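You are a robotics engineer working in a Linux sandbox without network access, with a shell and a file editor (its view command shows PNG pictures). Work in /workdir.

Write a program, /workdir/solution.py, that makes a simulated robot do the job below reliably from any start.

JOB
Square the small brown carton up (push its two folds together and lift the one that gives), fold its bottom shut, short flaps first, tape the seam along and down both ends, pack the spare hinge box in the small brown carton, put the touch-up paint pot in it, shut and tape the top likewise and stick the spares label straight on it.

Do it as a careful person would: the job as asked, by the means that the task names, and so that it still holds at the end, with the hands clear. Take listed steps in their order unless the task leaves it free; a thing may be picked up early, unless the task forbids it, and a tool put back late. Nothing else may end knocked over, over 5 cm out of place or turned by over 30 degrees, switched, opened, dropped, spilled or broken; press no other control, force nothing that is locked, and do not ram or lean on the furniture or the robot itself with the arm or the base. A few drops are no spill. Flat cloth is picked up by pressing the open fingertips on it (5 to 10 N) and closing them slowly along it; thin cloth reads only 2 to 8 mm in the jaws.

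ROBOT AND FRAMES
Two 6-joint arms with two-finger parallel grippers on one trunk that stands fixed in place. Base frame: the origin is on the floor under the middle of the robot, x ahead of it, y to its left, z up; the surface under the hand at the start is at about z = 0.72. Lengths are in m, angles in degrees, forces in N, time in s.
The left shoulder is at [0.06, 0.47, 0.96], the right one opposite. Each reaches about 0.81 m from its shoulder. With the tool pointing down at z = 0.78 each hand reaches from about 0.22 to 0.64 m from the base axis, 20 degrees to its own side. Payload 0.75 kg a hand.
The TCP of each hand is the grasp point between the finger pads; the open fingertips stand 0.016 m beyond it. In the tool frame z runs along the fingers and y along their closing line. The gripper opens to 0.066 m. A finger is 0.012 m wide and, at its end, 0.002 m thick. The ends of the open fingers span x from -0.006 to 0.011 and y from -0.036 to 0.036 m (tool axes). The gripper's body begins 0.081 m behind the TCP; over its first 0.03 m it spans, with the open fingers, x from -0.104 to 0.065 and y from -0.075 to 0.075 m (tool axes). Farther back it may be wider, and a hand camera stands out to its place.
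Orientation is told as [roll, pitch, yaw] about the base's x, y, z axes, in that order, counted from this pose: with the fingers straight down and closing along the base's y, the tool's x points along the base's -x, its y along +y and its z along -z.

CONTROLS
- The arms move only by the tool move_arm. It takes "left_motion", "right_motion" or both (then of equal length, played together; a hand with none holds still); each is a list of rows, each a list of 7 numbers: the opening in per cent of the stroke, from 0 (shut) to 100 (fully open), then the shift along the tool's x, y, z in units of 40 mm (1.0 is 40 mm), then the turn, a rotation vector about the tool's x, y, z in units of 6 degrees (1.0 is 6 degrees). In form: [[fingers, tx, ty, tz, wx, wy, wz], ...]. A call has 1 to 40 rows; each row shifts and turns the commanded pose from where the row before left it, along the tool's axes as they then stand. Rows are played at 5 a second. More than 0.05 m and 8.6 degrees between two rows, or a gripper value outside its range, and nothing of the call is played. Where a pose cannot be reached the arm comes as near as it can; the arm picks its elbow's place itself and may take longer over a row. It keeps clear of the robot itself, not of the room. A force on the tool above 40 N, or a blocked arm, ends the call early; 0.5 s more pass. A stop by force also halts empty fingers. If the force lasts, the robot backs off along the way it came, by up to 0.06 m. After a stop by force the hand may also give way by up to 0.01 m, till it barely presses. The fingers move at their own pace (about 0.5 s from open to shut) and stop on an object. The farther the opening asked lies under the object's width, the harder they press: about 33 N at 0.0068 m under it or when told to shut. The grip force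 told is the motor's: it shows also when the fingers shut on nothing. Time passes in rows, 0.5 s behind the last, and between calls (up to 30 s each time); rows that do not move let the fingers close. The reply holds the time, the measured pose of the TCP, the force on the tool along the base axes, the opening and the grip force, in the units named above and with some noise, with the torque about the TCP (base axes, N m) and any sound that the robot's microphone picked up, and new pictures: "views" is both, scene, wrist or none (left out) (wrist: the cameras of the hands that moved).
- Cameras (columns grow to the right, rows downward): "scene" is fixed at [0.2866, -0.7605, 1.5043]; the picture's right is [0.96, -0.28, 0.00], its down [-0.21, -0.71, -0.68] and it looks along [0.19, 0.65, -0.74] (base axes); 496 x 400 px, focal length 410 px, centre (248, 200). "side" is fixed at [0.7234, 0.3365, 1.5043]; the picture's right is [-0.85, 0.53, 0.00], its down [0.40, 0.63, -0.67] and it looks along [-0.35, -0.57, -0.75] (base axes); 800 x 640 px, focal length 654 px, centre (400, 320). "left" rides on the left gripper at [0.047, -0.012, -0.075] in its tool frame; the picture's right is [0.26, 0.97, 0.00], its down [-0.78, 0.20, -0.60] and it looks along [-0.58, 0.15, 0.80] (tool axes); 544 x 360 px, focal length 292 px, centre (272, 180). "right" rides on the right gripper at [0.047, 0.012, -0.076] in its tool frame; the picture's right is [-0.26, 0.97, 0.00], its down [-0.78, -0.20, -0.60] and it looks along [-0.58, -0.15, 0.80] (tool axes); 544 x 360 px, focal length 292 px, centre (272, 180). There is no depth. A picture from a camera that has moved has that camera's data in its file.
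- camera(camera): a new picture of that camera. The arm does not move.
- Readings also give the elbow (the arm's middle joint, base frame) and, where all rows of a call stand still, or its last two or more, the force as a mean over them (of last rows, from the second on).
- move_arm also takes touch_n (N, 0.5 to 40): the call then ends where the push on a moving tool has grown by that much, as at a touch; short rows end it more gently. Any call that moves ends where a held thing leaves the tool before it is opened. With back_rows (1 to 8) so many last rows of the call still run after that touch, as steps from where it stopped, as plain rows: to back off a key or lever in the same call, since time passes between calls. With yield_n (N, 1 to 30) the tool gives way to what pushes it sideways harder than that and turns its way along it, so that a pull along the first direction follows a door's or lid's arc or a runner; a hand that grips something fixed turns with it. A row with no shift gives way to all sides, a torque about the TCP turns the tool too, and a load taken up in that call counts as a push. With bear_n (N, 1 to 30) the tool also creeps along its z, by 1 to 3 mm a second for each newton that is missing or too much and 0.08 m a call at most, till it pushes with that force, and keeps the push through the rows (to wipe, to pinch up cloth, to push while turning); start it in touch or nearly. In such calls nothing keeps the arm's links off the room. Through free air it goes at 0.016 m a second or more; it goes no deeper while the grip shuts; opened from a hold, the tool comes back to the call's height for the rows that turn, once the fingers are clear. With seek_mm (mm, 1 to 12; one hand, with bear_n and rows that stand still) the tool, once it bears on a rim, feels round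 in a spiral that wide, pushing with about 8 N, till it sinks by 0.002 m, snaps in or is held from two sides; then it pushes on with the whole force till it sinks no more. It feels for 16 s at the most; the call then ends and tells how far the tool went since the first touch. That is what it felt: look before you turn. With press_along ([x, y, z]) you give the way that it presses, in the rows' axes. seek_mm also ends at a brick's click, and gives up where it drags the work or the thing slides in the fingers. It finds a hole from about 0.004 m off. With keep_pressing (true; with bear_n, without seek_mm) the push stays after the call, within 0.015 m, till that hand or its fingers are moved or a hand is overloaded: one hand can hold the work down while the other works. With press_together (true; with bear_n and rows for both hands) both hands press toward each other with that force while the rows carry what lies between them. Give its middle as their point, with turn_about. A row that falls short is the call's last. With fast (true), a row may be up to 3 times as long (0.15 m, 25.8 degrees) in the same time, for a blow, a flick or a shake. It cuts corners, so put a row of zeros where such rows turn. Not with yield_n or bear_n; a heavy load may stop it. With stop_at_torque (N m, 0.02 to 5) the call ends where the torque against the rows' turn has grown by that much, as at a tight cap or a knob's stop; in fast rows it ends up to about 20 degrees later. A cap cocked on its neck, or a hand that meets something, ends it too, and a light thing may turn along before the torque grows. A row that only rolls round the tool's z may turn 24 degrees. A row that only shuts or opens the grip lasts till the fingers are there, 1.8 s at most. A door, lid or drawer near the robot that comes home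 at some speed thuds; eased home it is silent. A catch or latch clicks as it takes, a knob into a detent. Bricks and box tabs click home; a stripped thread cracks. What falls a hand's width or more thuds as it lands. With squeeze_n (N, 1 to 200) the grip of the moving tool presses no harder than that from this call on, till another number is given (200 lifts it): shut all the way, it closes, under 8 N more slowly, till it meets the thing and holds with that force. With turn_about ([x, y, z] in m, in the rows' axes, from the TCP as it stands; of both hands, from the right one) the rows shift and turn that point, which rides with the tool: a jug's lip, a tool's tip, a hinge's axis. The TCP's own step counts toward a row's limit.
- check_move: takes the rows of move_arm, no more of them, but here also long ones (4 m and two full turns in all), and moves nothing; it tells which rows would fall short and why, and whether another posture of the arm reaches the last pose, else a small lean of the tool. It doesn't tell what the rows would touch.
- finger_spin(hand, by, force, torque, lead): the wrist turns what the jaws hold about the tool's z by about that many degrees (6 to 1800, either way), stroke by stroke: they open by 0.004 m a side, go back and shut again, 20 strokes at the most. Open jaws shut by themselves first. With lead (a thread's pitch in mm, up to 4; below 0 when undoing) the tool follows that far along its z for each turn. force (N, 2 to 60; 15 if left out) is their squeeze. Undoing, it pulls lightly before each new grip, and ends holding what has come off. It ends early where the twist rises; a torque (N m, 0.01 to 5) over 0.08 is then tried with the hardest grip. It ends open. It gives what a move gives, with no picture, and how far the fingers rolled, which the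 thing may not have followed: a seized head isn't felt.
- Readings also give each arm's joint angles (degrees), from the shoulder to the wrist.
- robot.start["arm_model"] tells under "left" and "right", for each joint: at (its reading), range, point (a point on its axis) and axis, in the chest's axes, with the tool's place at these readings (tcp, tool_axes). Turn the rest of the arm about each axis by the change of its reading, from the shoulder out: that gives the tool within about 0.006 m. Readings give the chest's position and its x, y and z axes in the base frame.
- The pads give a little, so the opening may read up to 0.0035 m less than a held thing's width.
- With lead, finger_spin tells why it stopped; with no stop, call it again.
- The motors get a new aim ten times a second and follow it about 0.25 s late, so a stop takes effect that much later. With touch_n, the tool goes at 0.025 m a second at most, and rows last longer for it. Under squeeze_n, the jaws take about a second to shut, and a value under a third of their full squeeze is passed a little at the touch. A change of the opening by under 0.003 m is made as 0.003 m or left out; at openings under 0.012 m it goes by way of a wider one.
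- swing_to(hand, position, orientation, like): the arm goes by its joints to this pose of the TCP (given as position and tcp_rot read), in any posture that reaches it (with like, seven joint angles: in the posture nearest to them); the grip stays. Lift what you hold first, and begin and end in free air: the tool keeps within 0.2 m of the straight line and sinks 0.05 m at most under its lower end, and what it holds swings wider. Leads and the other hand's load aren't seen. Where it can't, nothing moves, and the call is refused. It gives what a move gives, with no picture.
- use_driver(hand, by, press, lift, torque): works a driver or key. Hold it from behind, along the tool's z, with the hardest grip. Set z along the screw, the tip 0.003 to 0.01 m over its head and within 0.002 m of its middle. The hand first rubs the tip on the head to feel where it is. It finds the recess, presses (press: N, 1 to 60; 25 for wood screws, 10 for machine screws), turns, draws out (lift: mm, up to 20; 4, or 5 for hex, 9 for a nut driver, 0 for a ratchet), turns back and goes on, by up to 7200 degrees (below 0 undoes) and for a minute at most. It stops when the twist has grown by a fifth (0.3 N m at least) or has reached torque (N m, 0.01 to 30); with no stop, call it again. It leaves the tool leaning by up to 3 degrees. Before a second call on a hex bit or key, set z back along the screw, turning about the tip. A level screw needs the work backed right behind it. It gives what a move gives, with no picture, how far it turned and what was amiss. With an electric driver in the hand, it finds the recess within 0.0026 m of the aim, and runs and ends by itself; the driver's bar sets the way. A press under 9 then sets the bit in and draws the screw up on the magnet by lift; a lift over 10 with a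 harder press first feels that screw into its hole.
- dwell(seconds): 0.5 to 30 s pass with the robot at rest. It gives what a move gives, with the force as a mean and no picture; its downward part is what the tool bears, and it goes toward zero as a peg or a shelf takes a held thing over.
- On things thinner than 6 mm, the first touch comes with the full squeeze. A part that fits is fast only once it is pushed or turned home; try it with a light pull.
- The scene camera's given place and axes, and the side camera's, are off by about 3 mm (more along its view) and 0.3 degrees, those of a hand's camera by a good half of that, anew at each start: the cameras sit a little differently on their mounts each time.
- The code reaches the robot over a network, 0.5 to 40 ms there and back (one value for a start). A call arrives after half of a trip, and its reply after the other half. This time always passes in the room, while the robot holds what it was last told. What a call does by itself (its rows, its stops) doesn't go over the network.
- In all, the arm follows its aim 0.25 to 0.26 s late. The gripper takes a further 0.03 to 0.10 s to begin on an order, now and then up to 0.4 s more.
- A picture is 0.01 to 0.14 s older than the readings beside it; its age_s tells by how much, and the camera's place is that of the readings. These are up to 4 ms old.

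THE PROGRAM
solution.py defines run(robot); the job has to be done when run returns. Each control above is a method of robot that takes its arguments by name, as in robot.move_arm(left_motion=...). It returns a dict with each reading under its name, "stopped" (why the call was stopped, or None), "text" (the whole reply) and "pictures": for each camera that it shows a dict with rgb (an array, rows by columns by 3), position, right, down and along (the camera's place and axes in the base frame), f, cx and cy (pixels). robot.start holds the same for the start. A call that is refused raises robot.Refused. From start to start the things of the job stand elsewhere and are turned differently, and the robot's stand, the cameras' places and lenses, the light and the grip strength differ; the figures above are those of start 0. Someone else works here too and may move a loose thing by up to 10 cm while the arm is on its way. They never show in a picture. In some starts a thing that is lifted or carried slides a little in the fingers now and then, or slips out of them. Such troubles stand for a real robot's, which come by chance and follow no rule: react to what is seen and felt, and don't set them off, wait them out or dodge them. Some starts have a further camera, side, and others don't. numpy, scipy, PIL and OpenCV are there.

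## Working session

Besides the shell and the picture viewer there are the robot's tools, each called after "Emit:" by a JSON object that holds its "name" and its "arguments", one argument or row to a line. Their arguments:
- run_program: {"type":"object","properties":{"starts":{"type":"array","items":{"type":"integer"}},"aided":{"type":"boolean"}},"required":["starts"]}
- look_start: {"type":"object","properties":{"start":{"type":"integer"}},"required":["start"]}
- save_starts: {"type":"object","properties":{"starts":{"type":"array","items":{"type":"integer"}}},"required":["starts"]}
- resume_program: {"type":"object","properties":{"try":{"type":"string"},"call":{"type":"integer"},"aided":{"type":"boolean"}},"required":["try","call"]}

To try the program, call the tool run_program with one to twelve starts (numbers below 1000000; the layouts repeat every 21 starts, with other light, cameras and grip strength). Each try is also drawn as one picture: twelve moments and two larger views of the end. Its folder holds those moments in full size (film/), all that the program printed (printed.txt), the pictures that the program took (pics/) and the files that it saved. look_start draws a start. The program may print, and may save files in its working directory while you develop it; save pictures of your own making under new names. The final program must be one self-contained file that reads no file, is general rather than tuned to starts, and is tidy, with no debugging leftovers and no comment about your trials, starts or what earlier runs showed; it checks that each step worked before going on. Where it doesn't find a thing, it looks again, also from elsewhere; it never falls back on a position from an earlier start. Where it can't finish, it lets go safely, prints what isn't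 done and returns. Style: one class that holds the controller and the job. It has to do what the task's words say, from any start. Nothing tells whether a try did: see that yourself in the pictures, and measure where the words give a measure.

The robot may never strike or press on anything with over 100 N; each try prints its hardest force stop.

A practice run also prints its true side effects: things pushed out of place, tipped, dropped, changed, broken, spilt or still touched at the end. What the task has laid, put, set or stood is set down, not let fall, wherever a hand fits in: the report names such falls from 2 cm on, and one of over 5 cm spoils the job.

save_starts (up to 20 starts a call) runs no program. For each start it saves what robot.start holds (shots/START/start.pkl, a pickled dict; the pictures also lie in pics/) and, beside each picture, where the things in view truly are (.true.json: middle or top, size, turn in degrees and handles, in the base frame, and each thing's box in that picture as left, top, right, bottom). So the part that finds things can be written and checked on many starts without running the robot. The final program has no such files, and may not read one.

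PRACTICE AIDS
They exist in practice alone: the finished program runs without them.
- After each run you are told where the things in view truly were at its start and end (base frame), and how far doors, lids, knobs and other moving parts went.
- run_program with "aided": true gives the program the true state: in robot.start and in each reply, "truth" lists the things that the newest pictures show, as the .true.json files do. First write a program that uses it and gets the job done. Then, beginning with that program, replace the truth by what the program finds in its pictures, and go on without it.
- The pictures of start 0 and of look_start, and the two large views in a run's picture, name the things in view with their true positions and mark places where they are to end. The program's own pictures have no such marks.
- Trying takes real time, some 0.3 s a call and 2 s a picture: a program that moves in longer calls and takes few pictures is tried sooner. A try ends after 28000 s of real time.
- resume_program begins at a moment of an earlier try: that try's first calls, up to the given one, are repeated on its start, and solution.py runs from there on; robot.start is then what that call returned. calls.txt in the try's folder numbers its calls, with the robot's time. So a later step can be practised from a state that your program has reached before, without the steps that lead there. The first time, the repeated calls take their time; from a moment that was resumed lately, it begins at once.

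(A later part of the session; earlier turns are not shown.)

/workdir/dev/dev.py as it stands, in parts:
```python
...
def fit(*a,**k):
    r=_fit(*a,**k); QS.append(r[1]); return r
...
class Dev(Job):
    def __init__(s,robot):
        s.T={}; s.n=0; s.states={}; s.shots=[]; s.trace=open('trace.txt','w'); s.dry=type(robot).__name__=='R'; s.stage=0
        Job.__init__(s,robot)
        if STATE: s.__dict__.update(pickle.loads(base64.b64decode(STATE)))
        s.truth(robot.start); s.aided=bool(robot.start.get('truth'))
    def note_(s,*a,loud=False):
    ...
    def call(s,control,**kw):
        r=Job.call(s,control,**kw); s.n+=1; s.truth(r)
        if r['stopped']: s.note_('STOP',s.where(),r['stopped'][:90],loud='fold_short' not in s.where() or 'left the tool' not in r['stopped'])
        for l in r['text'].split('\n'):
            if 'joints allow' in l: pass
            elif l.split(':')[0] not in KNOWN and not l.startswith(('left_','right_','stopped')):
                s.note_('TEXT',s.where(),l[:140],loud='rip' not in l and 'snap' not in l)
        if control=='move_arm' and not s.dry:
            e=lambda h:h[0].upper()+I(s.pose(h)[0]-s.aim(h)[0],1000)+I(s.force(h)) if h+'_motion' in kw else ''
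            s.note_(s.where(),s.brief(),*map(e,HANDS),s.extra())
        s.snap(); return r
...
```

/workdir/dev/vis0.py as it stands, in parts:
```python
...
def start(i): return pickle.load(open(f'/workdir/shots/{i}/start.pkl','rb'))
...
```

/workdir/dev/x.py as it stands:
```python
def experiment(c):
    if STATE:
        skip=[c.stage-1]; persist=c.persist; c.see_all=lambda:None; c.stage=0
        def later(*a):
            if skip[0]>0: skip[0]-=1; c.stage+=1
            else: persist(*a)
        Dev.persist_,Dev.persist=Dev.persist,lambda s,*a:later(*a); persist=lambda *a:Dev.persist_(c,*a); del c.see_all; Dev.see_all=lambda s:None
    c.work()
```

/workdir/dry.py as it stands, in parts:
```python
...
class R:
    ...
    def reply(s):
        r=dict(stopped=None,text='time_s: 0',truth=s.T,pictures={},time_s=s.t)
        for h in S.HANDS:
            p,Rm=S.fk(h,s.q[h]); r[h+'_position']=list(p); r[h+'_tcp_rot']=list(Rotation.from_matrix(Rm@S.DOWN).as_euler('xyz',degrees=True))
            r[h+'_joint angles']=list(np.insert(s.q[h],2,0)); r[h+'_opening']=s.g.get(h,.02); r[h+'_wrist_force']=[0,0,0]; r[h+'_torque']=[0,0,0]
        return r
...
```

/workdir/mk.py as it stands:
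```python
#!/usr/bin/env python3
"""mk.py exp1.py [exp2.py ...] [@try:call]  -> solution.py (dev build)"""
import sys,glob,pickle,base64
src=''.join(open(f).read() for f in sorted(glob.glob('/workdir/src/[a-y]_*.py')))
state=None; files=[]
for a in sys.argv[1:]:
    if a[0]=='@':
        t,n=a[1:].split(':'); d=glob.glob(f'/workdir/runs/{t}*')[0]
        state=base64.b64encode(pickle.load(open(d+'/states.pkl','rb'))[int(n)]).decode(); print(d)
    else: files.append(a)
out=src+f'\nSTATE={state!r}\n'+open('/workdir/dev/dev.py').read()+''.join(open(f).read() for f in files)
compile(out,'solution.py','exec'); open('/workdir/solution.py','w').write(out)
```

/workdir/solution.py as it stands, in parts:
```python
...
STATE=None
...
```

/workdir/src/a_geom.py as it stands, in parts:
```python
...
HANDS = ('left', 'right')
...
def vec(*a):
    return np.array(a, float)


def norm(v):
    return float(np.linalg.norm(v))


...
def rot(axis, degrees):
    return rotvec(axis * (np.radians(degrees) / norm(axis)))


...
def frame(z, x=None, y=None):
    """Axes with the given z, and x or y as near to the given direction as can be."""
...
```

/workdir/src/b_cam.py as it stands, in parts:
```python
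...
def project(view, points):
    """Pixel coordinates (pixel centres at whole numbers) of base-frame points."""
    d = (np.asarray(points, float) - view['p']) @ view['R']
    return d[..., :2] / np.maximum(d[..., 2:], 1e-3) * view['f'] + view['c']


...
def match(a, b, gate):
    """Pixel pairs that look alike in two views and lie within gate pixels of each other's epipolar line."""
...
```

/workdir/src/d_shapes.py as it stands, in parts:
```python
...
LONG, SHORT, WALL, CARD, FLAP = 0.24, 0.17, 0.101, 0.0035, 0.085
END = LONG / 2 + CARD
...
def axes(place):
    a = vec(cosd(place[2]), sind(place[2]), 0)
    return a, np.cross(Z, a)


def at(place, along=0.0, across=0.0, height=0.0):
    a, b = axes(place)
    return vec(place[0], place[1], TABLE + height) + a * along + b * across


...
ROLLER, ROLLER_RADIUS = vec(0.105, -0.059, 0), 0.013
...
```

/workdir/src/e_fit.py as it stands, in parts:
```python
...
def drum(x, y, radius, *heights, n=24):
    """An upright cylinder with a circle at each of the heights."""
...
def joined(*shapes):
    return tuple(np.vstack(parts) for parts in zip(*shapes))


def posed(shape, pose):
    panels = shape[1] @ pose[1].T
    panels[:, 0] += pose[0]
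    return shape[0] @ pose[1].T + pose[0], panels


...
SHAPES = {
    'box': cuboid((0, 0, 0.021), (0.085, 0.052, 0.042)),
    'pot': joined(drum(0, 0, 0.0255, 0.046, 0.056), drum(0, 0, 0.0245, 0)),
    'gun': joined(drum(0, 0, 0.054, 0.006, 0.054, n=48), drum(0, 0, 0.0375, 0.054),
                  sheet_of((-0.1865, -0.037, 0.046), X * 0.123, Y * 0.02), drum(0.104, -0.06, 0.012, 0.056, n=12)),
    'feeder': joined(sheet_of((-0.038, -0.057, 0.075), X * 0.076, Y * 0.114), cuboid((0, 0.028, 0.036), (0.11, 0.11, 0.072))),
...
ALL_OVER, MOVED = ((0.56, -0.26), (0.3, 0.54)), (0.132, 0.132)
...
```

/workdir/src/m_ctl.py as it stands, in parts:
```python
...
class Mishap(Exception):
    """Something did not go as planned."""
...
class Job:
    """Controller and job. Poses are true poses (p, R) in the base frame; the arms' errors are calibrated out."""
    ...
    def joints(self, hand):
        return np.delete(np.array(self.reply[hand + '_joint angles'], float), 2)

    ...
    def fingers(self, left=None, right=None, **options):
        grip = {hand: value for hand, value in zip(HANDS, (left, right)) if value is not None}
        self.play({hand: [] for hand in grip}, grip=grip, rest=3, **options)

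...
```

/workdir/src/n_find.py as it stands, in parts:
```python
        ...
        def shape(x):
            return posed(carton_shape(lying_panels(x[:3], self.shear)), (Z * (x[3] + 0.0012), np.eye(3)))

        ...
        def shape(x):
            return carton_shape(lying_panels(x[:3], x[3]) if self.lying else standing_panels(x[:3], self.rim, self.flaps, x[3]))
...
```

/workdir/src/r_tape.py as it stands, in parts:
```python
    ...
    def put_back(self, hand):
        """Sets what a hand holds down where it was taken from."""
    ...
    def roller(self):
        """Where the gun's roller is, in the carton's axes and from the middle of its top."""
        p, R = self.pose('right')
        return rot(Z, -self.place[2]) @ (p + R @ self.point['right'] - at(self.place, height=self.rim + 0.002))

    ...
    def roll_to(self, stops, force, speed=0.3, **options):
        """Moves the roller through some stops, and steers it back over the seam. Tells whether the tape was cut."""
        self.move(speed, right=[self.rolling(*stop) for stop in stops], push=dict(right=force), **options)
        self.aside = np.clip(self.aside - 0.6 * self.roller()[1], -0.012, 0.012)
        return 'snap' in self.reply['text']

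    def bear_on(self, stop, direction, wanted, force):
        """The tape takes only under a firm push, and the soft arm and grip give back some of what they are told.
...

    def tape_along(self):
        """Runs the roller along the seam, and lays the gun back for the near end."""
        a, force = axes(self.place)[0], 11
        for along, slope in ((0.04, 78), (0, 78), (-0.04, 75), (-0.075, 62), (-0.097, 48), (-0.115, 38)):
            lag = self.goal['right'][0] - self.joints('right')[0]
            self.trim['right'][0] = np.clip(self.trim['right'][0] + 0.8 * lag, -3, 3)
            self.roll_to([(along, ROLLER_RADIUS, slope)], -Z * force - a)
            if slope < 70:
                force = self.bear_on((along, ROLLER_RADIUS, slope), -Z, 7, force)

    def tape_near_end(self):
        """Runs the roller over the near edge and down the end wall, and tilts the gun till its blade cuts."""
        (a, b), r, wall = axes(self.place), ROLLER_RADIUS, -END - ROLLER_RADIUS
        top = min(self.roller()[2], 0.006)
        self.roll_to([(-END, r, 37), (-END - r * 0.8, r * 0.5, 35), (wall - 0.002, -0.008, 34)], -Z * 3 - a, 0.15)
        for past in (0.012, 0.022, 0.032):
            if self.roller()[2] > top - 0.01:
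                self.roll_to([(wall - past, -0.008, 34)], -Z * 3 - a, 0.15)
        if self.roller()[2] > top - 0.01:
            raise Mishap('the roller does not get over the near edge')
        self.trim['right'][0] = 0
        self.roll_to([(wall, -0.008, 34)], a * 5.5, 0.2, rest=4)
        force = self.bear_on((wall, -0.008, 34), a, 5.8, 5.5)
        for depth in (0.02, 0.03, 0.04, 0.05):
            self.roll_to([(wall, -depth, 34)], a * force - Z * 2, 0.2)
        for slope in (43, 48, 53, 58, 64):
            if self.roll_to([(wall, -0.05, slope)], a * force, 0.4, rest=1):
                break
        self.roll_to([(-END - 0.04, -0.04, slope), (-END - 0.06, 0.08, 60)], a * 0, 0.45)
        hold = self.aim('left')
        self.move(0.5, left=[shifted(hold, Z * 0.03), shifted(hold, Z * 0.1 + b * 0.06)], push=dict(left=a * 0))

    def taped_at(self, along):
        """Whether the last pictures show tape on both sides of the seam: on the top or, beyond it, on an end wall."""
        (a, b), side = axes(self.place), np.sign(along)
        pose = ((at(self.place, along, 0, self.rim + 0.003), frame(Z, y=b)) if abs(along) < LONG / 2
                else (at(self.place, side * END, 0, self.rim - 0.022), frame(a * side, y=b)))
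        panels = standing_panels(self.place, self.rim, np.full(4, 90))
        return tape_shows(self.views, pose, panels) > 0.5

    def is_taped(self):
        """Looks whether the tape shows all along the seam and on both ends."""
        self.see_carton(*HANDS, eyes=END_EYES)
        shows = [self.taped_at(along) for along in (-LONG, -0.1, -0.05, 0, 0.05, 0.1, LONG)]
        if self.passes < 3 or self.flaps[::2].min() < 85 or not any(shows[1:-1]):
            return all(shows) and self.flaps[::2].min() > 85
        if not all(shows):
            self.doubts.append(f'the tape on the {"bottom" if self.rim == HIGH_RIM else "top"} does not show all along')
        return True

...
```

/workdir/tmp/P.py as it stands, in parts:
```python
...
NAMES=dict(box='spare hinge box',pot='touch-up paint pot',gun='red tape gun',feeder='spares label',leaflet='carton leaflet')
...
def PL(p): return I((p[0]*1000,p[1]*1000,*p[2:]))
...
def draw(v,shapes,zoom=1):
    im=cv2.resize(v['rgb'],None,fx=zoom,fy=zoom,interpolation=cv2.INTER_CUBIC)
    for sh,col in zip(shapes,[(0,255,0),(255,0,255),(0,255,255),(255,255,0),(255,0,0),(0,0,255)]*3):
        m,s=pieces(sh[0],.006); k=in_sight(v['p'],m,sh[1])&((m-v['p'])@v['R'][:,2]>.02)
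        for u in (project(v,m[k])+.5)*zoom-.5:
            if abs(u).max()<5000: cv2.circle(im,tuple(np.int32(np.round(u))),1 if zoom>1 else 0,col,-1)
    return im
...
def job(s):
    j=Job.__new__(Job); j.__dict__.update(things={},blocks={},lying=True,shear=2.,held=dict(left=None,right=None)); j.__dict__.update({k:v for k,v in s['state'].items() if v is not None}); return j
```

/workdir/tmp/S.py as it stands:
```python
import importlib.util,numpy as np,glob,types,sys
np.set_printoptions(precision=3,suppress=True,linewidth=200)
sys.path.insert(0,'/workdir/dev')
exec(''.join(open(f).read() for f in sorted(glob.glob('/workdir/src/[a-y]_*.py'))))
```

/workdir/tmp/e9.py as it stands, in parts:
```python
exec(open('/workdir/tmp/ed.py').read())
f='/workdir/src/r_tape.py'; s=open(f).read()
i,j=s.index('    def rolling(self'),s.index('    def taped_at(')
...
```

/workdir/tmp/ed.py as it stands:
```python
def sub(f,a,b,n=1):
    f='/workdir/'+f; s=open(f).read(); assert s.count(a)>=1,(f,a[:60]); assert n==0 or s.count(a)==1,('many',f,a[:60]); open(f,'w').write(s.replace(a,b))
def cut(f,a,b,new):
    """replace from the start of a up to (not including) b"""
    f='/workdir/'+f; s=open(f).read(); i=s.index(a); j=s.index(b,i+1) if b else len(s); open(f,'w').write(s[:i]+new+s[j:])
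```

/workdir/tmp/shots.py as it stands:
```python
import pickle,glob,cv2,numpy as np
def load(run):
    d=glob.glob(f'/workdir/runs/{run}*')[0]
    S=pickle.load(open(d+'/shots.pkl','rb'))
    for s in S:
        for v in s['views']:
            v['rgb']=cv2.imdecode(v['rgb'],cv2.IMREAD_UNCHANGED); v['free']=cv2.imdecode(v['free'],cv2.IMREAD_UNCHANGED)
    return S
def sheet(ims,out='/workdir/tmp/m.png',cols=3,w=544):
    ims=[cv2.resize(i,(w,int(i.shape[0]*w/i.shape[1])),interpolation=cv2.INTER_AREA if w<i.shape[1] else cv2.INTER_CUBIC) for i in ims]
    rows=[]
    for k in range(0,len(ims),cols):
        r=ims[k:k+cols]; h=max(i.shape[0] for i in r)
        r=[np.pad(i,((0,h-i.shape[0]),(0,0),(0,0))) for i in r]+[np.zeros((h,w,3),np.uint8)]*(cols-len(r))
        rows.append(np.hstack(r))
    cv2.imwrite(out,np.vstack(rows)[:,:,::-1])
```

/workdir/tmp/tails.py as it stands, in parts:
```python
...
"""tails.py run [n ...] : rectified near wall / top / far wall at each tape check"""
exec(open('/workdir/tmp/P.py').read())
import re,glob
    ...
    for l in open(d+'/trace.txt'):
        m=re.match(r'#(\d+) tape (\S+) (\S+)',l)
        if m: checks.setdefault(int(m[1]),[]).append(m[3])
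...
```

```bash
cd /workdir && python3 - <<'E'
exec(open('/workdir/tmp/ed.py').read())
sub('mk.py',"state=None; files=[]","state=[]; files=[]")
sub('mk.py',"state=base64.b64encode(pickle.load(open(d+'/states.pkl','rb'))[int(n)]).decode(); print(d)","state.append(base64.b64encode(pickle.load(open(d+'/states.pkl','rb'))[int(n)]).decode()); print(d)")
sub('dev/dev.py',"        if STATE: s.__dict__.update(pickle.loads(base64.b64decode(STATE)))\n","        if STATE: s.__dict__.update(min((pickle.loads(base64.b64decode(x)) for x in STATE),key=lambda d:abs(d.get('time',0)-robot.start['time_s'])*(('time' in d))+sum(np.abs(d['goal'][h]-s.joints(h)).sum() for h in HANDS)+100*norm(vec(*d['T']['C']['centre'])-next((vec(*t['centre']) for t in robot.start.get('truth',[]) if t['name']=='small brown carton'),vec(*d['T']['C']['centre'])))))\n")
sub('dev/dev.py',"r=Job.call(s,control,**kw); s.n+=1;","r=Job.call(s,control,**kw); s.n+=1; s.time=s.reply['time_s'];")
E
cat > dev/x2.py <<'E'
def experiment(c):
    c.tape_along(); c.tape_near_end(); c.put_back('right'); c.is_taped()
E
head -3 runs/079_start8/calls.txt; sed -n 519,523p runs/079_start8/calls.txt | cut -c1-150; ./mk.py dev/x2.py @079_start8:521 @079_start8:222 @078_start4:535 @079_start9:441
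```

```text
1 3.0 s move_arm
2 3.0 s camera
3 3.0 s camera
519 957.6 s move_arm
520 958.8 s move_arm
521 960.1 s move_arm
522 961.6 s move_arm
523 963.2 s move_arm
/workdir/runs/079_start8
/workdir/runs/079_start8
/workdir/runs/078_start4
/workdir/runs/079_start9
```

Emit:
{"name": "resume_program", "arguments": {
  "try": "079_start8",
  "call": 521,
  "aided": true
}}

```text
start 8: the program ran to its end; ended at 979 s after 11 calls; force stops 0; side effects: spares carton back top is still touched; spares gun is still touched; picture: runs/080_start8/film.png
truly, at the start (base frame, m): small brown carton middle [0.46, -0.055, 0.722], turned -90.0 degrees; spare hinge box middle [0.426, -0.416, 0.741], turned 162.0 degrees; small brown carton inside top [0.415, -0.055, 0.808], turned -90.0 degrees; touch-up paint pot middle [0.59, -0.41, 0.748], turned -90.0 degrees; spares label middle [0.544, 0.16, 0.795], turned -90.0 degrees; small brown carton right bottom flap middle [0.37, -0.26, 0.725], turned to -0.0 degrees (shut 90.0, open 0.0); small brown carton back wall middle [0.46, -0.225, 0.732], turned to 178.0 degrees (shut 90.0, open 0.0); small brown carton right wall middle [0.46, -0.26, 0.725], turned to 2.0 degrees (shut 90.0, open 0.0); small brown carton back bottom flap middle [0.366, -0.225, 0.732], turned to 0.0 degrees (shut 90.0, open 0.0); small brown carton right top flap middle [0.55, -0.26, 0.725], turned to -0.0 degrees (shut 90.0, open 0.0); small brown carton back top flap middle [0.554, -0.225, 0.732], turned to 0.0 degrees (shut 90.0, open 0.0); small brown carton left bottom flap middle [0.37, -0.02, 0.729], turned to 0.0 degrees (shut 90.0, open 0.0); small brown carton front bottom flap middle [0.366, -0.055, 0.722],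 turned to 0.0 degrees (shut 90.0, open 0.0); small brown carton left wall middle [0.46, -0.02, 0.729], turned to 2.0 degrees (shut 90.0, open 0.0); red tape gun middle [0.471, -0.537, 0.749], turned 0.0 degrees; small brown carton left top flap middle [0.55, -0.02, 0.729], turned to 0.0 degrees (shut 90.0, open 0.0)
truly, at the end (base frame, m): small brown carton middle [0.339, -0.167, 0.772], turned 146.0 degrees; spare hinge box middle [0.36, -0.127, 0.744], turned 56.0 degrees; small brown carton inside top [0.388, -0.095, 0.728], turned 146.0 degrees; touch-up paint pot middle [0.409, -0.053, 0.751], turned -123.0 degrees; spares label middle [0.544, 0.16, 0.795], turned -90.0 degrees; small brown carton back top flap middle [0.408, -0.056, 0.823], turned to 90.6 degrees (shut 90.0, open 0.0); small brown carton back wall middle [0.432, -0.02, 0.772], turned to 91.9 degrees (shut 90.0, open 0.0); red tape gun middle [0.169, 0.049, 0.937], turned -35.0 degrees; small brown carton right top flap middle [0.32, -0.048, 0.811], turned to 101.1 degrees (shut 90.0, open 0.0); small brown carton left top flap middle [0.45, -0.139, 0.814], turned to 97.0 degrees (shut 90.0, open 0.0); small brown carton front top flap middle [0.363, -0.131, 0.823], turned to 90.4 degrees (shut 90.0, open 0.0); small brown carton back bottom flap middle [0.408, -0.056, 0.722], turned to 90.0 degrees (shut 90.0, open 0.0); small brown carton right wall middle [0.284, -0.025, 0.772], turned to 88.1 degrees (shut 90.0, open 0.0); small brown carton left bottom flap middle [0.45, -0.139, 0.732], turned to 99.2 degrees (shut 90.0, open 0.0); small brown carton left wall middle [0.487, -0.161, 0.772], turned to 88.1 degrees (shut 90.0, open 0.0); small brown carton front bottom flap middle [0.363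, -0.131, 0.722], turned to 90.0 degrees (shut 90.0, open 0.0)
truly, parts that move: small brown carton right bottom flap turns from 90 (shut) to 0 (open) degrees: -0 at the start, -0 to 172 on the way, 92.7 at the end; small brown carton back wall turns from 90 (shut) to 0 (open) degrees: 178 at the start, 45 to 178 on the way, 91.9 at the end; small brown carton right wall turns from 90 (shut) to 0 (open) degrees: 2 at the start, 2 to 135 on the way, 88.1 at the end; small brown carton back bottom flap turns from 90 (shut) to 0 (open) degrees: 0 at the start, -1.3 to 90.5 on the way, 90 at the end; small brown carton right top flap turns from 90 (shut) to 0 (open) degrees: -0 at the start, -0 to 168 on the way, 101.1 at the end; small brown carton back top flap turns from 90 (shut) to 0 (open) degrees: 0 at the start, -1.6 to 90.6 on the way, 90.6 at the end; small brown carton left bottom flap turns from 90 (shut) to 0 (open) degrees: 0 at the start, 0 to 169.9 on the way, 99.2 at the end; small brown carton front bottom flap turns from 90 (shut) to 0 (open) degrees: 0 at the start, 0 to 90.6 on the way, 90 at the end
ERROR ['experiment:2326', 'tape_near_end:1872'] Mishap('the roller does not get over the near edge')
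```

```bash
cd /workdir; ls runs | tail -1; cut -c1-170 runs/$(ls runs | tail -1)/trace.txt | sed -E 's/C\[[^]]*\] -?[0-9]+ t[0-9]+ w[0-9]+//; s/\[[0-9]+ -?[0-9]+ -?[0-9]+\]\[9[^]]*\]//; s/tape_//' | head -50
```

```text
080_start8
#522 TEXT along:1859 heard: rip
#522 along:1859   R[3 -6 0][5 2 12]  roller[54 -6 11] GAM50 m[50 -4 14] F2.3 Z15.9/11 B76
#523 TEXT along:1859 heard: rip
#523 along:1859   R[0 -2 0][4 2 8]  roller[9 -3 11] GAM50 m[5 -1 14] F1.2 Z13.5/11 B76
#524 TEXT along:1859 heard: rip
#524 along:1859   R[2 -4 0][0 -4 7]  roller[-27 -1 11] GAM50 m[-32 0 13] F2.2 Z16.8/11 B73
#525 TEXT along:1859 heard: rip
#525 along:1859   R[-2 1 -10][0 -8 2]  roller[-53 -6 12] GAM48 m[-75 -1 4] F0.3 Z11.2/11 B54
#526 TEXT along:1859 heard: rip
#526 along:1859   R[-3 2 -11][1 -8 1]  roller[-84 -5 11] GAM48 m[-105 1 -1] F0.1 Z7.0/11 B43
#527 TEXT along:1859 heard: rip
#527 along:1859   R[-3 3 -13][0 -10 1]  roller[-105 -3 13] GAM48 m[-125 3 -5] F0.1 Z5.9/11 B33
#528 along:1861   R[-3 2 -15][0 6 1]  roller[-104 -5 11] GAM48 m[-122 1 -5] F-1.3 Z7.6/12 B33
#529 near_end:1867   R[-5 3 2][2 -8 -2]  roller[-144 0 -9] GAM49 m[-148 3 -10] F-0.6 Z0.6/3 B36
#530 near_end:1870   R[-5 3 1][2 -11 -3]  roller[-153 -2 -9] GAM49 m[-157 1 -10] F-0.8 Z0.2/3 B35
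#531 near_end:1870   R[-5 2 1][3 -12 -3]  roller[-162 -3 -9] GAM49 m[-168 -1 -11] F-0.5 Z-0.2/3 B35
#532 near_end:1870   R[-5 2 -1][3 -12 -3]  roller[-173 -5 -10] GAM48 m[-177 0 -13] F-0.6 Z-0.2/3 B35
```

```bash
cd /workdir && python3 - <<'E'
exec(open('/workdir/tmp/ed.py').read())
cut('src/r_tape.py','    def tape_along(self):','        self.trim[\'right\'][0] = 0\n','''    def tape_along(self):
        """Runs the roller along the seam up to the near edge. Only a steep gun presses hard without turning in
        the fingers."""
        a = axes(self.place)[0]
        for along in (0.04, 0, -0.04, -0.08, -0.112, -0.117, -0.122, -0.127):
            if self.roller()[0] > 0.012 - END:
                lag = self.goal['right'][0] - self.joints('right')[0]
                self.trim['right'][0] = np.clip(self.trim['right'][0] + 0.8 * lag, -3, 3)
                self.roll_to([(along, ROLLER_RADIUS, 78)], -Z * 11 - a)

    def tape_near_end(self):
        """Runs the roller over the near edge and down the end wall, and tilts the gun till its blade cuts."""
        (a, b), r, wall = axes(self.place), ROLLER_RADIUS, -END - ROLLER_RADIUS
        self.roll_to([(0.008 - END, r, 70), (0.004 - END, r, 37)], -Z * 2 - a, 0.4)
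        self.roll_to([(-END - r * 0.8, r * 0.5, 35), (wall - 0.002, -0.008, 34)], -Z * 3 - a, 0.15)
        for past in (0.012, 0.022, 0.032):
            if self.roller()[2] > -0.005 or self.roller()[0] > wall:
                self.roll_to([(wall - past, -0.008, 34)], -Z * 3 - a, 0.15)
        if self.roller()[2] > -0.003:
            raise Mishap('the roller does not get over the near edge')
''')
E
cat > tmp/lt.sh <<'E'
#!/bin/bash
cd /workdir; cut -c1-190 runs/$(ls runs | tail -${1:-1} | head -1)/trace.txt | sed -E 's/C\[[^]]*\] -?[0-9]+ t[0-9]+ w[0-9]+//; s/\[[0-9]+ -?[0-9]+ -?[0-9]+\]\[9[^]]*\]//; s/tape_//; s/TEXT.*heard://; s/ +/ /g' | awk '/^#[0-9]+ (rip|snap)/{$1="";h=$0;next}{print $0 h; h=""}' | grep -v "is_taped\|put_back" | tr '\n' '~' | sed -E 's/~#[0-9]+ tape / T /g' | tr '~' '\n'
E
chmod +x tmp/lt.sh; ./mk.py dev/x.py && ./dry.py 0 | tail -3 && ./dry.py 8 | tail -3; ./mk.py dev/x2.py @079_start8:521 @079_start8:222 @078_start4:535 @079_start9:441
```

```text
swing_to right [-10.   3. 143. -27. -18.   4.]
swing_to right [  4.  -1. 135. -38.  18.  47.]
The carton is packed, taped and labelled.
swing_to left [ 32.  -3.  94. -42.  18.  14.]
swing_to right [ 20.  -6. 120. -45.  18.  -8.]
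The carton is packed, taped and labelled.
/workdir/runs/079_start8
/workdir/runs/079_start8
/workdir/runs/078_start4
/workdir/runs/079_start9
```

Emit:
{"name": "resume_program", "arguments": {
  "try": "079_start8",
  "call": 521,
  "aided": true
}}

```text
start 8: the program ran to its end; ended at 1029 s after 32 calls; force stops 0; side effects: none; picture: runs/081_start8/film.png
truly, at the start (base frame, m): small brown carton middle [0.46, -0.055, 0.722], turned -90.0 degrees; spare hinge box middle [0.426, -0.416, 0.741], turned 162.0 degrees; small brown carton inside top [0.415, -0.055, 0.808], turned -90.0 degrees; touch-up paint pot middle [0.59, -0.41, 0.748], turned -90.0 degrees; spares label middle [0.544, 0.16, 0.795], turned -90.0 degrees; small brown carton right bottom flap middle [0.37, -0.26, 0.725], turned to -0.0 degrees (shut 90.0, open 0.0); small brown carton back wall middle [0.46, -0.225, 0.732], turned to 178.0 degrees (shut 90.0, open 0.0); small brown carton right wall middle [0.46, -0.26, 0.725], turned to 2.0 degrees (shut 90.0, open 0.0); small brown carton back bottom flap middle [0.366, -0.225, 0.732], turned to 0.0 degrees (shut 90.0, open 0.0); small brown carton right top flap middle [0.55, -0.26, 0.725], turned to -0.0 degrees (shut 90.0, open 0.0); small brown carton back top flap middle [0.554, -0.225, 0.732], turned to 0.0 degrees (shut 90.0, open 0.0); small brown carton left bottom flap middle [0.37, -0.02, 0.729], turned to 0.0 degrees (shut 90.0, open 0.0); small brown carton front bottom flap middle [0.366, -0.055, 0.722], turned to 0.0 degrees (shut 90.0, open 0.0); small brown carton left wall middle [0.46, -0.02, 0.729], turned to 2.0 degrees (shut 90.0, open 0.0); red tape gun middle [0.471, -0.537, 0.749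], turned 0.0 degrees; small brown carton left top flap middle [0.55, -0.02, 0.729], turned to 0.0 degrees (shut 90.0, open 0.0)
truly, at the end (base frame, m): small brown carton middle [0.34, -0.166, 0.772], turned 147.0 degrees; spares label middle [0.544, 0.16, 0.795], turned -90.0 degrees; small brown carton right top flap middle [0.319, -0.047, 0.811], turned to 101.1 degrees (shut 90.0, open 0.0); small brown carton right wall middle [0.283, -0.025, 0.772], turned to 88.1 degrees (shut 90.0, open 0.0); small brown carton left top flap middle [0.45, -0.136, 0.814], turned to 97.0 degrees (shut 90.0, open 0.0); small brown carton back top flap middle [0.407, -0.054, 0.823], turned to 90.6 degrees (shut 90.0, open 0.0); small brown carton left wall middle [0.487, -0.158, 0.772], turned to 88.1 degrees (shut 90.0, open 0.0); small brown carton front top flap middle [0.363, -0.13, 0.823], turned to 90.4 degrees (shut 90.0, open 0.0); carton leaflet middle [0.77, -0.19, 0.853], turned -90.0 degrees; small brown carton back wall middle [0.43, -0.018, 0.772], turned to 91.9 degrees (shut 90.0, open 0.0); red tape gun middle [0.477, -0.532, 0.749], turned -1.0 degrees
truly, parts that move: small brown carton right bottom flap turns from 90 (shut) to 0 (open) degrees: -0 at the start, -0 to -0 on the way, -0 at the end; small brown carton back wall turns from 90 (shut) to 0 (open) degrees: 178 at the start, 91.9 to 178 on the way, 91.9 at the end; small brown carton right wall turns from 90 (shut) to 0 (open) degrees: 2 at the start, 2 to 88.1 on the way, 88.1 at the end; small brown carton back bottom flap turns from 90 (shut) to 0 (open) degrees: 0 at the start, 0 to 0 on the way, 0 at the end; small brown carton right top flap turns from 90 (shut) to 0 (open) degrees: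 -0 at the start, -0 to 101.2 on the way, 101.1 at the end; small brown carton back top flap turns from 90 (shut) to 0 (open) degrees: 0 at the start, 0 to 90.6 on the way, 90.6 at the end; small brown carton left bottom flap turns from 90 (shut) to 0 (open) degrees: 0 at the start, 0 to 0 on the way, 0 at the end; small brown carton front bottom flap turns from 90 (shut) to 0 (open) degrees: 0 at the start, 0 to 0 on the way, 0 at the end
```

```bash
cd /workdir && tmp/lt.sh
```

```text
#522 along:1861 R[4 -6 0][5 2 12] roller[56 -4 11] GAM50 m[51 -3 14] F2.5 Z15.9/11 B75 rip
#523 along:1861 R[0 -2 0][4 1 8] roller[8 -2 11] GAM50 m[6 -2 14] F1.5 Z14.5/11 B76 rip
#524 along:1861 R[-1 -4 1][0 -4 6] roller[-32 -5 11] GAM50 m[-35 -2 14] F1.6 Z13.8/11 B76 rip
#525 along:1861 R[3 0 0][0 -7 9] roller[-62 3 11] GAM50 m[-71 5 13] F2.1 Z20.4/11 B74 rip
#526 along:1861 R[2 1 0][1 -3 9] roller[-97 1 12] GAM50 m[-105 3 13] F1.7 Z18.7/11 B74 rip
#527 along:1861 R[1 2 0][1 -2 9] roller[-104 -4 12] GAM49 m[-112 2 13] F1.2 Z17.5/11 B74 rip
#528 near_end:1866 R[-10 4 1][2 -10 -4] roller[-128 1 13] GAM50 m[-133 0 11] F-1.8 Z-0.0/2 B38
#529 near_end:1867 R[-9 4 1][2 -11 -3] roller[-146 1 -8] GAM50 m[-152 1 -11] F-1.1 Z0.9/3 B35
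#530 near_end:1874 R[-1 -1 -1][-7 16 -6] roller[-135 0 -11] GAM50 m[-132 -1 -4] F-6.0 Z1.2/0 B36 rip
#531 near_end:1877 R[0 -2 4][-5 0 -1] roller[-136 -1 -21] GAM50 m[-130 -2 -11] F-5.5 Z4.1/2 B37 rip
#532 near_end:1877 R[3 -3 3][-5 1 0] roller[-135 -1 -34] GAM50 m[-129 -1 -24] F-5.0 Z3.3/2 B38
#533 near_end:1877 R[3 -3 2][-6 -2 0] roller[-138 0 -46] GAM50 m[-129 -1 -34] F-5.0 Z3.7/2 B38 rip
#534 near_end:1877 R[3 -3 2][-4 0 0] roller[-138 -1 -57] GAM49 m[-129 0 -45] F-5.0 Z3.6/2 B38 snap, rip
#535 near_end:1879 R[3 -3 -1][-5 15 -9] roller[-138 -2 -59] GAM49 m[-126 0 -47] F-5.1 Z2.2/-0 B47
#536 near_end:1879 R[3 -2 0][-5 14 -8] roller[-137 -1 -57] GAM50 m[-126 1 -46] F-5.0 Z3.0/0 B51 snap
#537 near_end:1881 R[1 2 2][0 2 -8] roller[-196 6 75] GAM50 m[-181 6 82] F-0.2 Z0.9/-0 B65
#538 near_end:1883 L[0 1 -4][1 -1 -6] roller[-195 6 75] GAM50 m[-183 6 83] F-0.2 Z0.8/-0 B65 T -0.24 0.75 T -0.1 0.88 T -0.05 0.93 T 0 0.96 T 0.05 0.93 T 0.1 0.9 T 0.24 0.79
```

```bash
cd /workdir && python3 - <<'E'
exec(open('/workdir/tmp/ed.py').read())
sub('src/r_tape.py','''(0.04, 0, -0.04, -0.08, -0.112, -0.117, -0.122, -0.127):
            if self.roller()[0] > 0.012 - END:''','''(0.04, 0, -0.04, -0.08, -0.115, -0.124, -0.13, -0.136):
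            if self.roller()[0] > 0.006 - END:''')
cut('src/r_tape.py',"        self.roll_to([(wall, -0.008, 34)], a * 5.5, 0.2, rest=4)","        for slope in (43",'''        for depth in (0.009, 0.02, 0.024):
            self.roll_to([(wall, -depth, 34)], a * 5.5, 0.2, rest=4)
            force = self.bear_on((wall, -depth, 34), a, 5.8, 5.5)
            self.roll_to([(wall, -0.03, 34)], a * force - Z * 2, 0.2)
            if self.roller()[2] < -0.017:
                break
            # The roller has caught on the wall's upper edge.
            self.roll_to([(wall - 0.003, -0.02, 34)], -Z * 2 - a, 0.1, rest=2)
        self.roll_to([(wall, -0.05, 34)], a * force - Z * 2, 0.2)
''')
cut('src/r_tape.py','    def taped_at(','        panels = standing','''    def taped_at(self, along):
        """Whether the last pictures show tape on both sides of the seam: on the top or, beyond it, down an end wall."""
        (a, b), side = axes(self.place), np.sign(along)
        pose = ((at(self.place, along, 0, self.rim + 0.003), frame(Z, y=b)) if abs(along) < END
                else (at(self.place, side * END, 0, self.rim + END - abs(along)), frame(a * side, y=b)))
''')
E
cat > tmp/t24.py <<'E'
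exec(open('/workdir/tmp/P.py').read())
import re,glob
_ts=tape_shows; R=[]
def tape_shows(*a): R.append(_ts(*a)); return R[-1]
S=[-.16,-.152,-.145,-.137,-.133,-.114,-.11,-.1,0,.1,.11,.114,.133,.137,.145,.152,.16]
print(' '*14,*[f'{x*1000:4.0f}' for x in S])
for d in sorted(sum([glob.glob(f'/workdir/runs/{r}*') for r in sys.argv[1:]],[])):
    checks={}
    for l in open(d+'/trace.txt'):
        m=re.match(r'#(\d+) tape (\S+) (\S+)',l)
        if m: checks.setdefault(int(m[1]),[]).append(m[3])
        m=re.match(r'#(\d+) see \S+ \[(.*?)\]',l)
        if m: checks.setdefault(-int(m[1]),[]).append([int(x) for x in m[2].split()])
    for s in load(d.split('/')[-1]):
        if s['kind']=='carton' and len(checks.get(s['n'],[]))>=7:
            j=job(s); j.views=s['views']; j.place=vec(*checks[-s['n']][0])*vec(.001,.001,1); R.clear()
            for x in S: j.taped_at(x)
            print(d[-11:].replace('_start','/').lstrip('/').ljust(9),f"{s['n']:4}",*[f'{x*100:4.0f}' for x in R])
E
python3 tmp/t24.py 076 077 078 079
```

```text
               -160 -152 -145 -137 -133 -114 -110 -100    0  100  110  114  133  137  145  152  160
076/2      386   88   86   88   89   97  113  111   90   99  100  103   91   91   87   84   87   90
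076/2      640   60   70   72   70   69  107   96   93  106   97   99   98   99   85   88   89   89
076/5      387  102  104  104  103  104  125   79   87   93  101   99  100   97   96   94   94   94
076/5      629   90   87   89   84  101  118   90   89   98   97   96   97   92   89   91   92   91
077/0      250   83   95  102  102  103   99   87   86   96   97   98   99   91   88   88   89   89
077/3      238   97  104   87   87   87  102   90   89   90   98  106  104    4    3    1    0    6
077/3      304  101   95   99   98  103  103   92   94   90   96   97   93   98   97   94   93   93
077/3      532   78   40   76   72   76   97   87   91   96   96   92   92   84   92   98   94   93
077/4      386  100   97   97  101  103  115   98   90  100  102  101  102   89   86   93   87   88
077/4      611   57   57   69   60   63   91   81   94  103  101    3   28    0    3    2    3    5
077/4      679   59   57   63   62   73   96  124   92  102   95    5   28    0    1    0    2    0
078/0      255   86   98   92   93   95   84   86   84   95   96   97   96   92   91   90   92   92
078/4      248   94   91    4    8   16    5    4   74   97  102   98   99   90   89   90   88   88
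078/4      316   92   90   92  102  107   93   77   77   98   98  103  102   97   88   88   93   93
078/4      566   10   28   66   72   79  107  102   95  104  100  101   99   93   89   87   82   87
078/6      239  104  104   85  102   96  117  123   84   92   93   92   95   90   88   85   83   85
078/6      463   60   71   67   69   78   91   94   86   94   96   95   97   87   86   83   82   88
079/10     242  105   91   89   95   98   82   76   71   95   95   99   99   83   82   81   82   81
079/10     503   69   70   67   65   76   85   75   81   94   92   93   94   87   83   80   80   77
079/12     257  106  112  106  104  110   74   74   71   90   93   93   96   91   91   88   91   90
079/12     483   76   78   79   74   83   77   77   84   92   89   92   92   90   90   94   90   88
079/13     245   90  100   90  102  102  101   81   83   89   90   95   96   90   88   88   86   87
079/13     468   58   67   74   70   75   92   81   85   95   93   92   91   82   84   83   85   83
079/14     244   96   93   96   96   97   89   78   79   93   92   96   94   93   90   89   88   87
079/14     488   59   58   61   71   68   79   96   89   96   98   95   95   93   94   91   92   92
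079/8      251  104   91   20    8    8   20    5   76   92   99   99   99   89   89   87   86   87
079/8      324  102   96   54    7    5   15    1   71   96   95  100  100   95   93   95   94   93
079/8      549   78   70   76   83   69   40   11    2  100   95   96   96   91   93   90   89   87
079/8      618   81   77   75   82   93   84   96   92   96   96   95   96   90   89   89   85   85
079/9      249   98  110  110  110  110  100   79   78   87   97   95   96   89   92   88   87   90
079/9      468   91   81   87   82   80  107   80   81   94   94   91   92   83   86   85   87   86
```

```bash
cd /workdir && python3 - <<'E'
exec(open('/workdir/tmp/ed.py').read())
sub('src/r_tape.py','panels) > 0.5','panels) > 0.43')
sub('src/r_tape.py','''        shows = [self.taped_at(along) for along in (-LONG, -0.1, -0.05, 0, 0.05, 0.1, LONG)]
''','''        shows = [self.taped_at(side * along) for along in (0.02, 0.05, 0.08, 0.11, END + 0.013, END + 0.035) for side in (1, -1)]
''')
sub('src/r_tape.py','not any(shows[1:-1])','not any(shows[:8])')
E
cat src/c_body.py; sed -n 1,75p src/b_cam.py | grep -n "def \|^[A-Z]"; cat > tmp/t25.py <<'E'
exec(open('/workdir/tmp/P.py').read())
ims=[]
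def crop(v,p,h=.07):
    u=project(v,p[None])[0]; r=h*v['f']/norm(p-v['p'])
    return cv2.warpAffine(v['rgb'],np.array([[80/r,0,80-u[0]*80/r],[0,80/r,80-u[1]*80/r]]),(160,160),flags=cv2.INTER_CUBIC)
for run in ['078_start0','078_start4','078_start6','079_start8','079_start9','079_start10','079_start12','079_start13','079_start14']:
    S=[s for s in load(run) if s['kind']=='pot']
    for s in (S[:2] if run=='078_start0' else S[:1]):
        p=vec(*s['T'][NAMES['pot']]['centre']); ims+=[crop(v,p) for v in s['views'][:3 if run=='078_start0' else 2]]
sheet(ims,cols=8,w=160)
E
python3 tmp/t25.py
```

```text
# ------------------------------------------------------------------ clearance

def hand_balls(opening):
    """Balls (x, y, z, radius) in the tool's axes that cover the gripper."""
    balls = [(0.047, 0, -0.08, 0.028), (-0.07, 0, -0.135, 0.048), (0, 0, -0.15, 0.045), (0, 0, -0.2, 0.05),
             (0, 0, -0.095, 0.035)]
    for side in (1, -1):
        y = side * opening / 2
        balls += [(0, y + side * 0.002, 0.011, 0.006), (0, y + side * 0.007, -0.008, 0.013),
                  (0, y + side * 0.014, -0.04, 0.024), (0, side * 0.05, -0.09, 0.035)]
    return np.array(balls)


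def arm_balls(hand, q, error, on_tool):
    p, R, elbow, wrist = links(hand, q, error)
    forearm = [(*(wrist + (elbow - wrist) * k), 0.048) for k in (0.25, 0.5, 0.75, 1.0)]
    return np.vstack([np.column_stack([p + on_tool[:, :3] @ R.T, on_tool[:, 3]]), forearm])


def block(centre, size, yaw=0.0):
    """An obstacle: its middle, its half sizes and its axes."""
    return np.asarray(centre, float), np.asarray(size, float) / 2, rot(Z, yaw)


def gap_to_blocks(balls, blocks):
    gap = 1.0
    for centre, half, R in blocks:
        d = np.abs((balls[:, :3] - centre) @ R) - half
        gap = min(gap, (np.linalg.norm(np.maximum(d, 0), axis=1) + np.minimum(d.max(1), 0) - balls[:, 3]).min())
    return gap


def gap_between(a, b):
    return (np.linalg.norm(a[:, None, :3] - b[None, :, :3], axis=2) - a[:, None, 3] - b[None, :, 3]).min()


# The table, the robot's plinth, its two arm columns and the mast between them.
FIXTURES = [block((0.5, 0, TABLE - 0.5), (3, 3, 1)), block((-0.025, 0, 0.73), (0.4, 1.3, 0.2)),
            block((0.06, 0.47, 0.9), (0.11, 0.11, 0.2)), block((0.06, -0.47, 0.9), (0.11, 0.11, 0.2)),
            block((-0.21, 0, 1.2), (0.08, 0.08, 0.9))]
4:FINGER = np.array([(x, y, z) for xs, ys, z in (((-0.006, 0.008), (0, 0.004), 0.018), ((-0.025, 0.024), (0.003, 0.028), -0.045),
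8:def project(view, points):
14:def rays(view, pixels):
19:def make_view(name, picture, q=None, opening=None):
34:def camera_pose(view, error):
42:def features(view):
55:def epipolar_error(a, b, da, db):
64:def match(a, b, gate):
```

View /workdir/tmp/m.png

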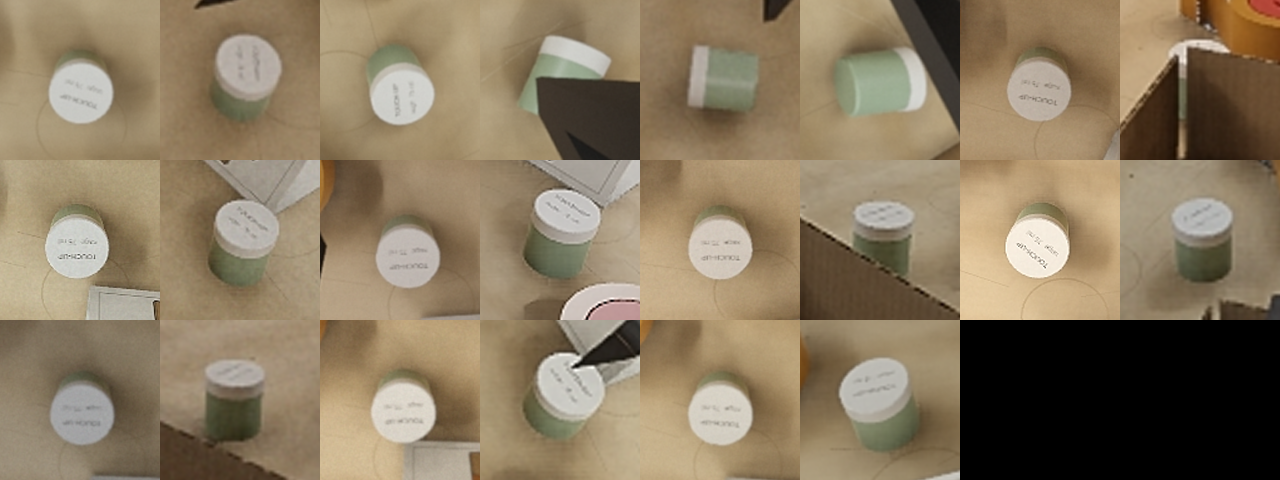

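```bash
cd /workdir && cat > tmp/t26.py <<'E'
exec(open('/workdir/tmp/P.py').read())
POT=SHAPES['pot']
lie=posed(POT,(vec(-0.028,0,0.0253),rot(Y,90)))
sides=(np.array([((-0.028,y,0.0253),(0.028,y,0.0253)) for y in (-0.0255,0.0255)]),np.zeros((0,3,3)))
V={'up':(POT,0,1),'lie':(lie,180,20),'lie+':(joined(lie,sides),180,20)}
for run in ['078_start0','078_start6','079_start8']:
    for s in [s for s in load(run) if s['kind']=='pot'][:5]:
        t=s['T'][NAMES['pot']]; out=[]
        for k,(sh,span,step) in V.items():
            t0=time.time()
            g=(t['centre'][0]+.03,t['centre'][1]-.04,0); sp=(*MOVED,span)
            if len(s['views'])>4: g=(*ALL_OVER[0],0); sp=(*ALL_OVER[1],span)
            x,q=fit(s['views'],lambda p:posed(sh,(at(p),rot(Z,p[2]))),g,sp,(.012,.012,step))
            out+=[k,PL(x-vec(*t['centre'][:2],0)),f'{q:.2f} {time.time()-t0:.1f}s']
        print(run,s['n'],len(s['views']),t['tilt'],t['yaw'],*out)
E
python3 tmp/t26.py
```

```text
078_start0 335 3 0 -112.0 up [3 0 0] 0.36 0.2s lie [1 5 -110] 0.09 0.1s lie+ [1 4 76] 0.07 0.1s
078_start0 357 3 89 -114.0 up [-7 -14 0] 0.06 0.2s lie [5 2 155] 0.19 0.1s lie+ [3 -1 160] 0.17 0.1s
078_start0 372 12 89 -114.0 up [4 -9 0] 0.05 1.0s lie [229 -26 -132] 0.09 1.4s lie+ [4 0 156] 0.21 1.6s
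078_start0 386 3 89 -114.0 up [-5 -16 0] 0.06 0.2s lie [5 2 159] 0.17 0.1s lie+ [3 -1 154] 0.16 0.1s
078_start0 401 12 89 -114.0 up [-3 -9 0] 0.05 1.0s lie [227 -24 -130] 0.08 1.4s lie+ [4 0 154] 0.20 1.6s
078_start6 308 3 0 -89.0 up [-2 -4 0] 0.30 0.2s lie [-2 -4 75] 0.05 0.1s lie+ [1 -6 95] 0.05 0.1s
079_start8 395 3 0 -90.0 up [7 5 -1] 0.29 0.3s lie [9 5 27] 0.08 0.1s lie+ [11 4 100] 0.06 0.1s
```

```bash
cd /workdir && cat > tmp/t26.py <<'E'
exec(open('/workdir/tmp/P.py').read())
POT=SHAPES['pot']
def mk(low,r=.0255,side=True,lid=.046):
    P=joined(drum(0,0,0.0255,lid,0.056),drum(0,0,0.0245,0))
    e,p=posed(P,(vec(-0.028,0,0.0253),rot(Y,90)))
    e=e[e[:,:,2].mean(1)>low]
    if side: e=np.vstack([e,[((-0.028,y,0.0253),(0.028,y,0.0253)) for y in (-r,r)]])
    return e,p
V={'a':mk(0),'b':mk(.02),'c':mk(.02,side=False),'d':mk(.02,lid=.044),'e':mk(.012,r=.027)}
S=[s for s in load('078_start0') if s['kind']=='pot'][1:4]
for s in S:
    t=s['T'][NAMES['pot']]; out=[]
    for k,sh in V.items():
        g=(t['centre'][0]+.03,t['centre'][1]-.04,0); sp=(*MOVED,180)
        if len(s['views'])>4: g=(*ALL_OVER[0],0); sp=(*ALL_OVER[1],180)
        x,q=fit(s['views'],lambda p:posed(sh,(at(p),rot(Z,p[2]))),g,sp,(.012,.012,20))
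        out+=[k,PL(x-vec(*t['centre'][:2],0)),f'{q:.2f}']
    print(s['n'],len(s['views']),*out)
s=S[1]; p=vec(*t['centre']); pl=vec(p[0]+.004,p[1],156); ims=[]
for v in s['views']:
    u=project(v,p[None])[0]
    if (u>0).all() and (u<v['free'].shape[::-1]).all():
        im=draw(v,[posed(V['a'],(at(pl),rot(Z,pl[2])))],4); r=.06*v['f']/norm(p-v['p'])*4; u=u*4
        ims.append(cv2.warpAffine(im,np.array([[120/r,0,120-u[0]*120/r],[0,120/r,120-u[1]*120/r]]),(240,240)))
sheet(ims,cols=5,w=240)
E
python3 tmp/t26.py
```

```text
357 3 a [3 -1 160] 0.17 b [3 0 158] 0.20 c [5 2 157] 0.22 d [4 -1 157] 0.28 e [5 1 157] 0.21
372 12 a [4 0 156] 0.21 b [217 182 80] 0.18 c [202 -52 18] 0.12 d [215 176 80] 0.17 e [217 176 80] 0.17
386 3 a [3 -1 154] 0.16 b [5 -1 157] 0.19 c [5 2 157] 0.22 d [4 -1 157] 0.27 e [5 1 157] 0.21
```

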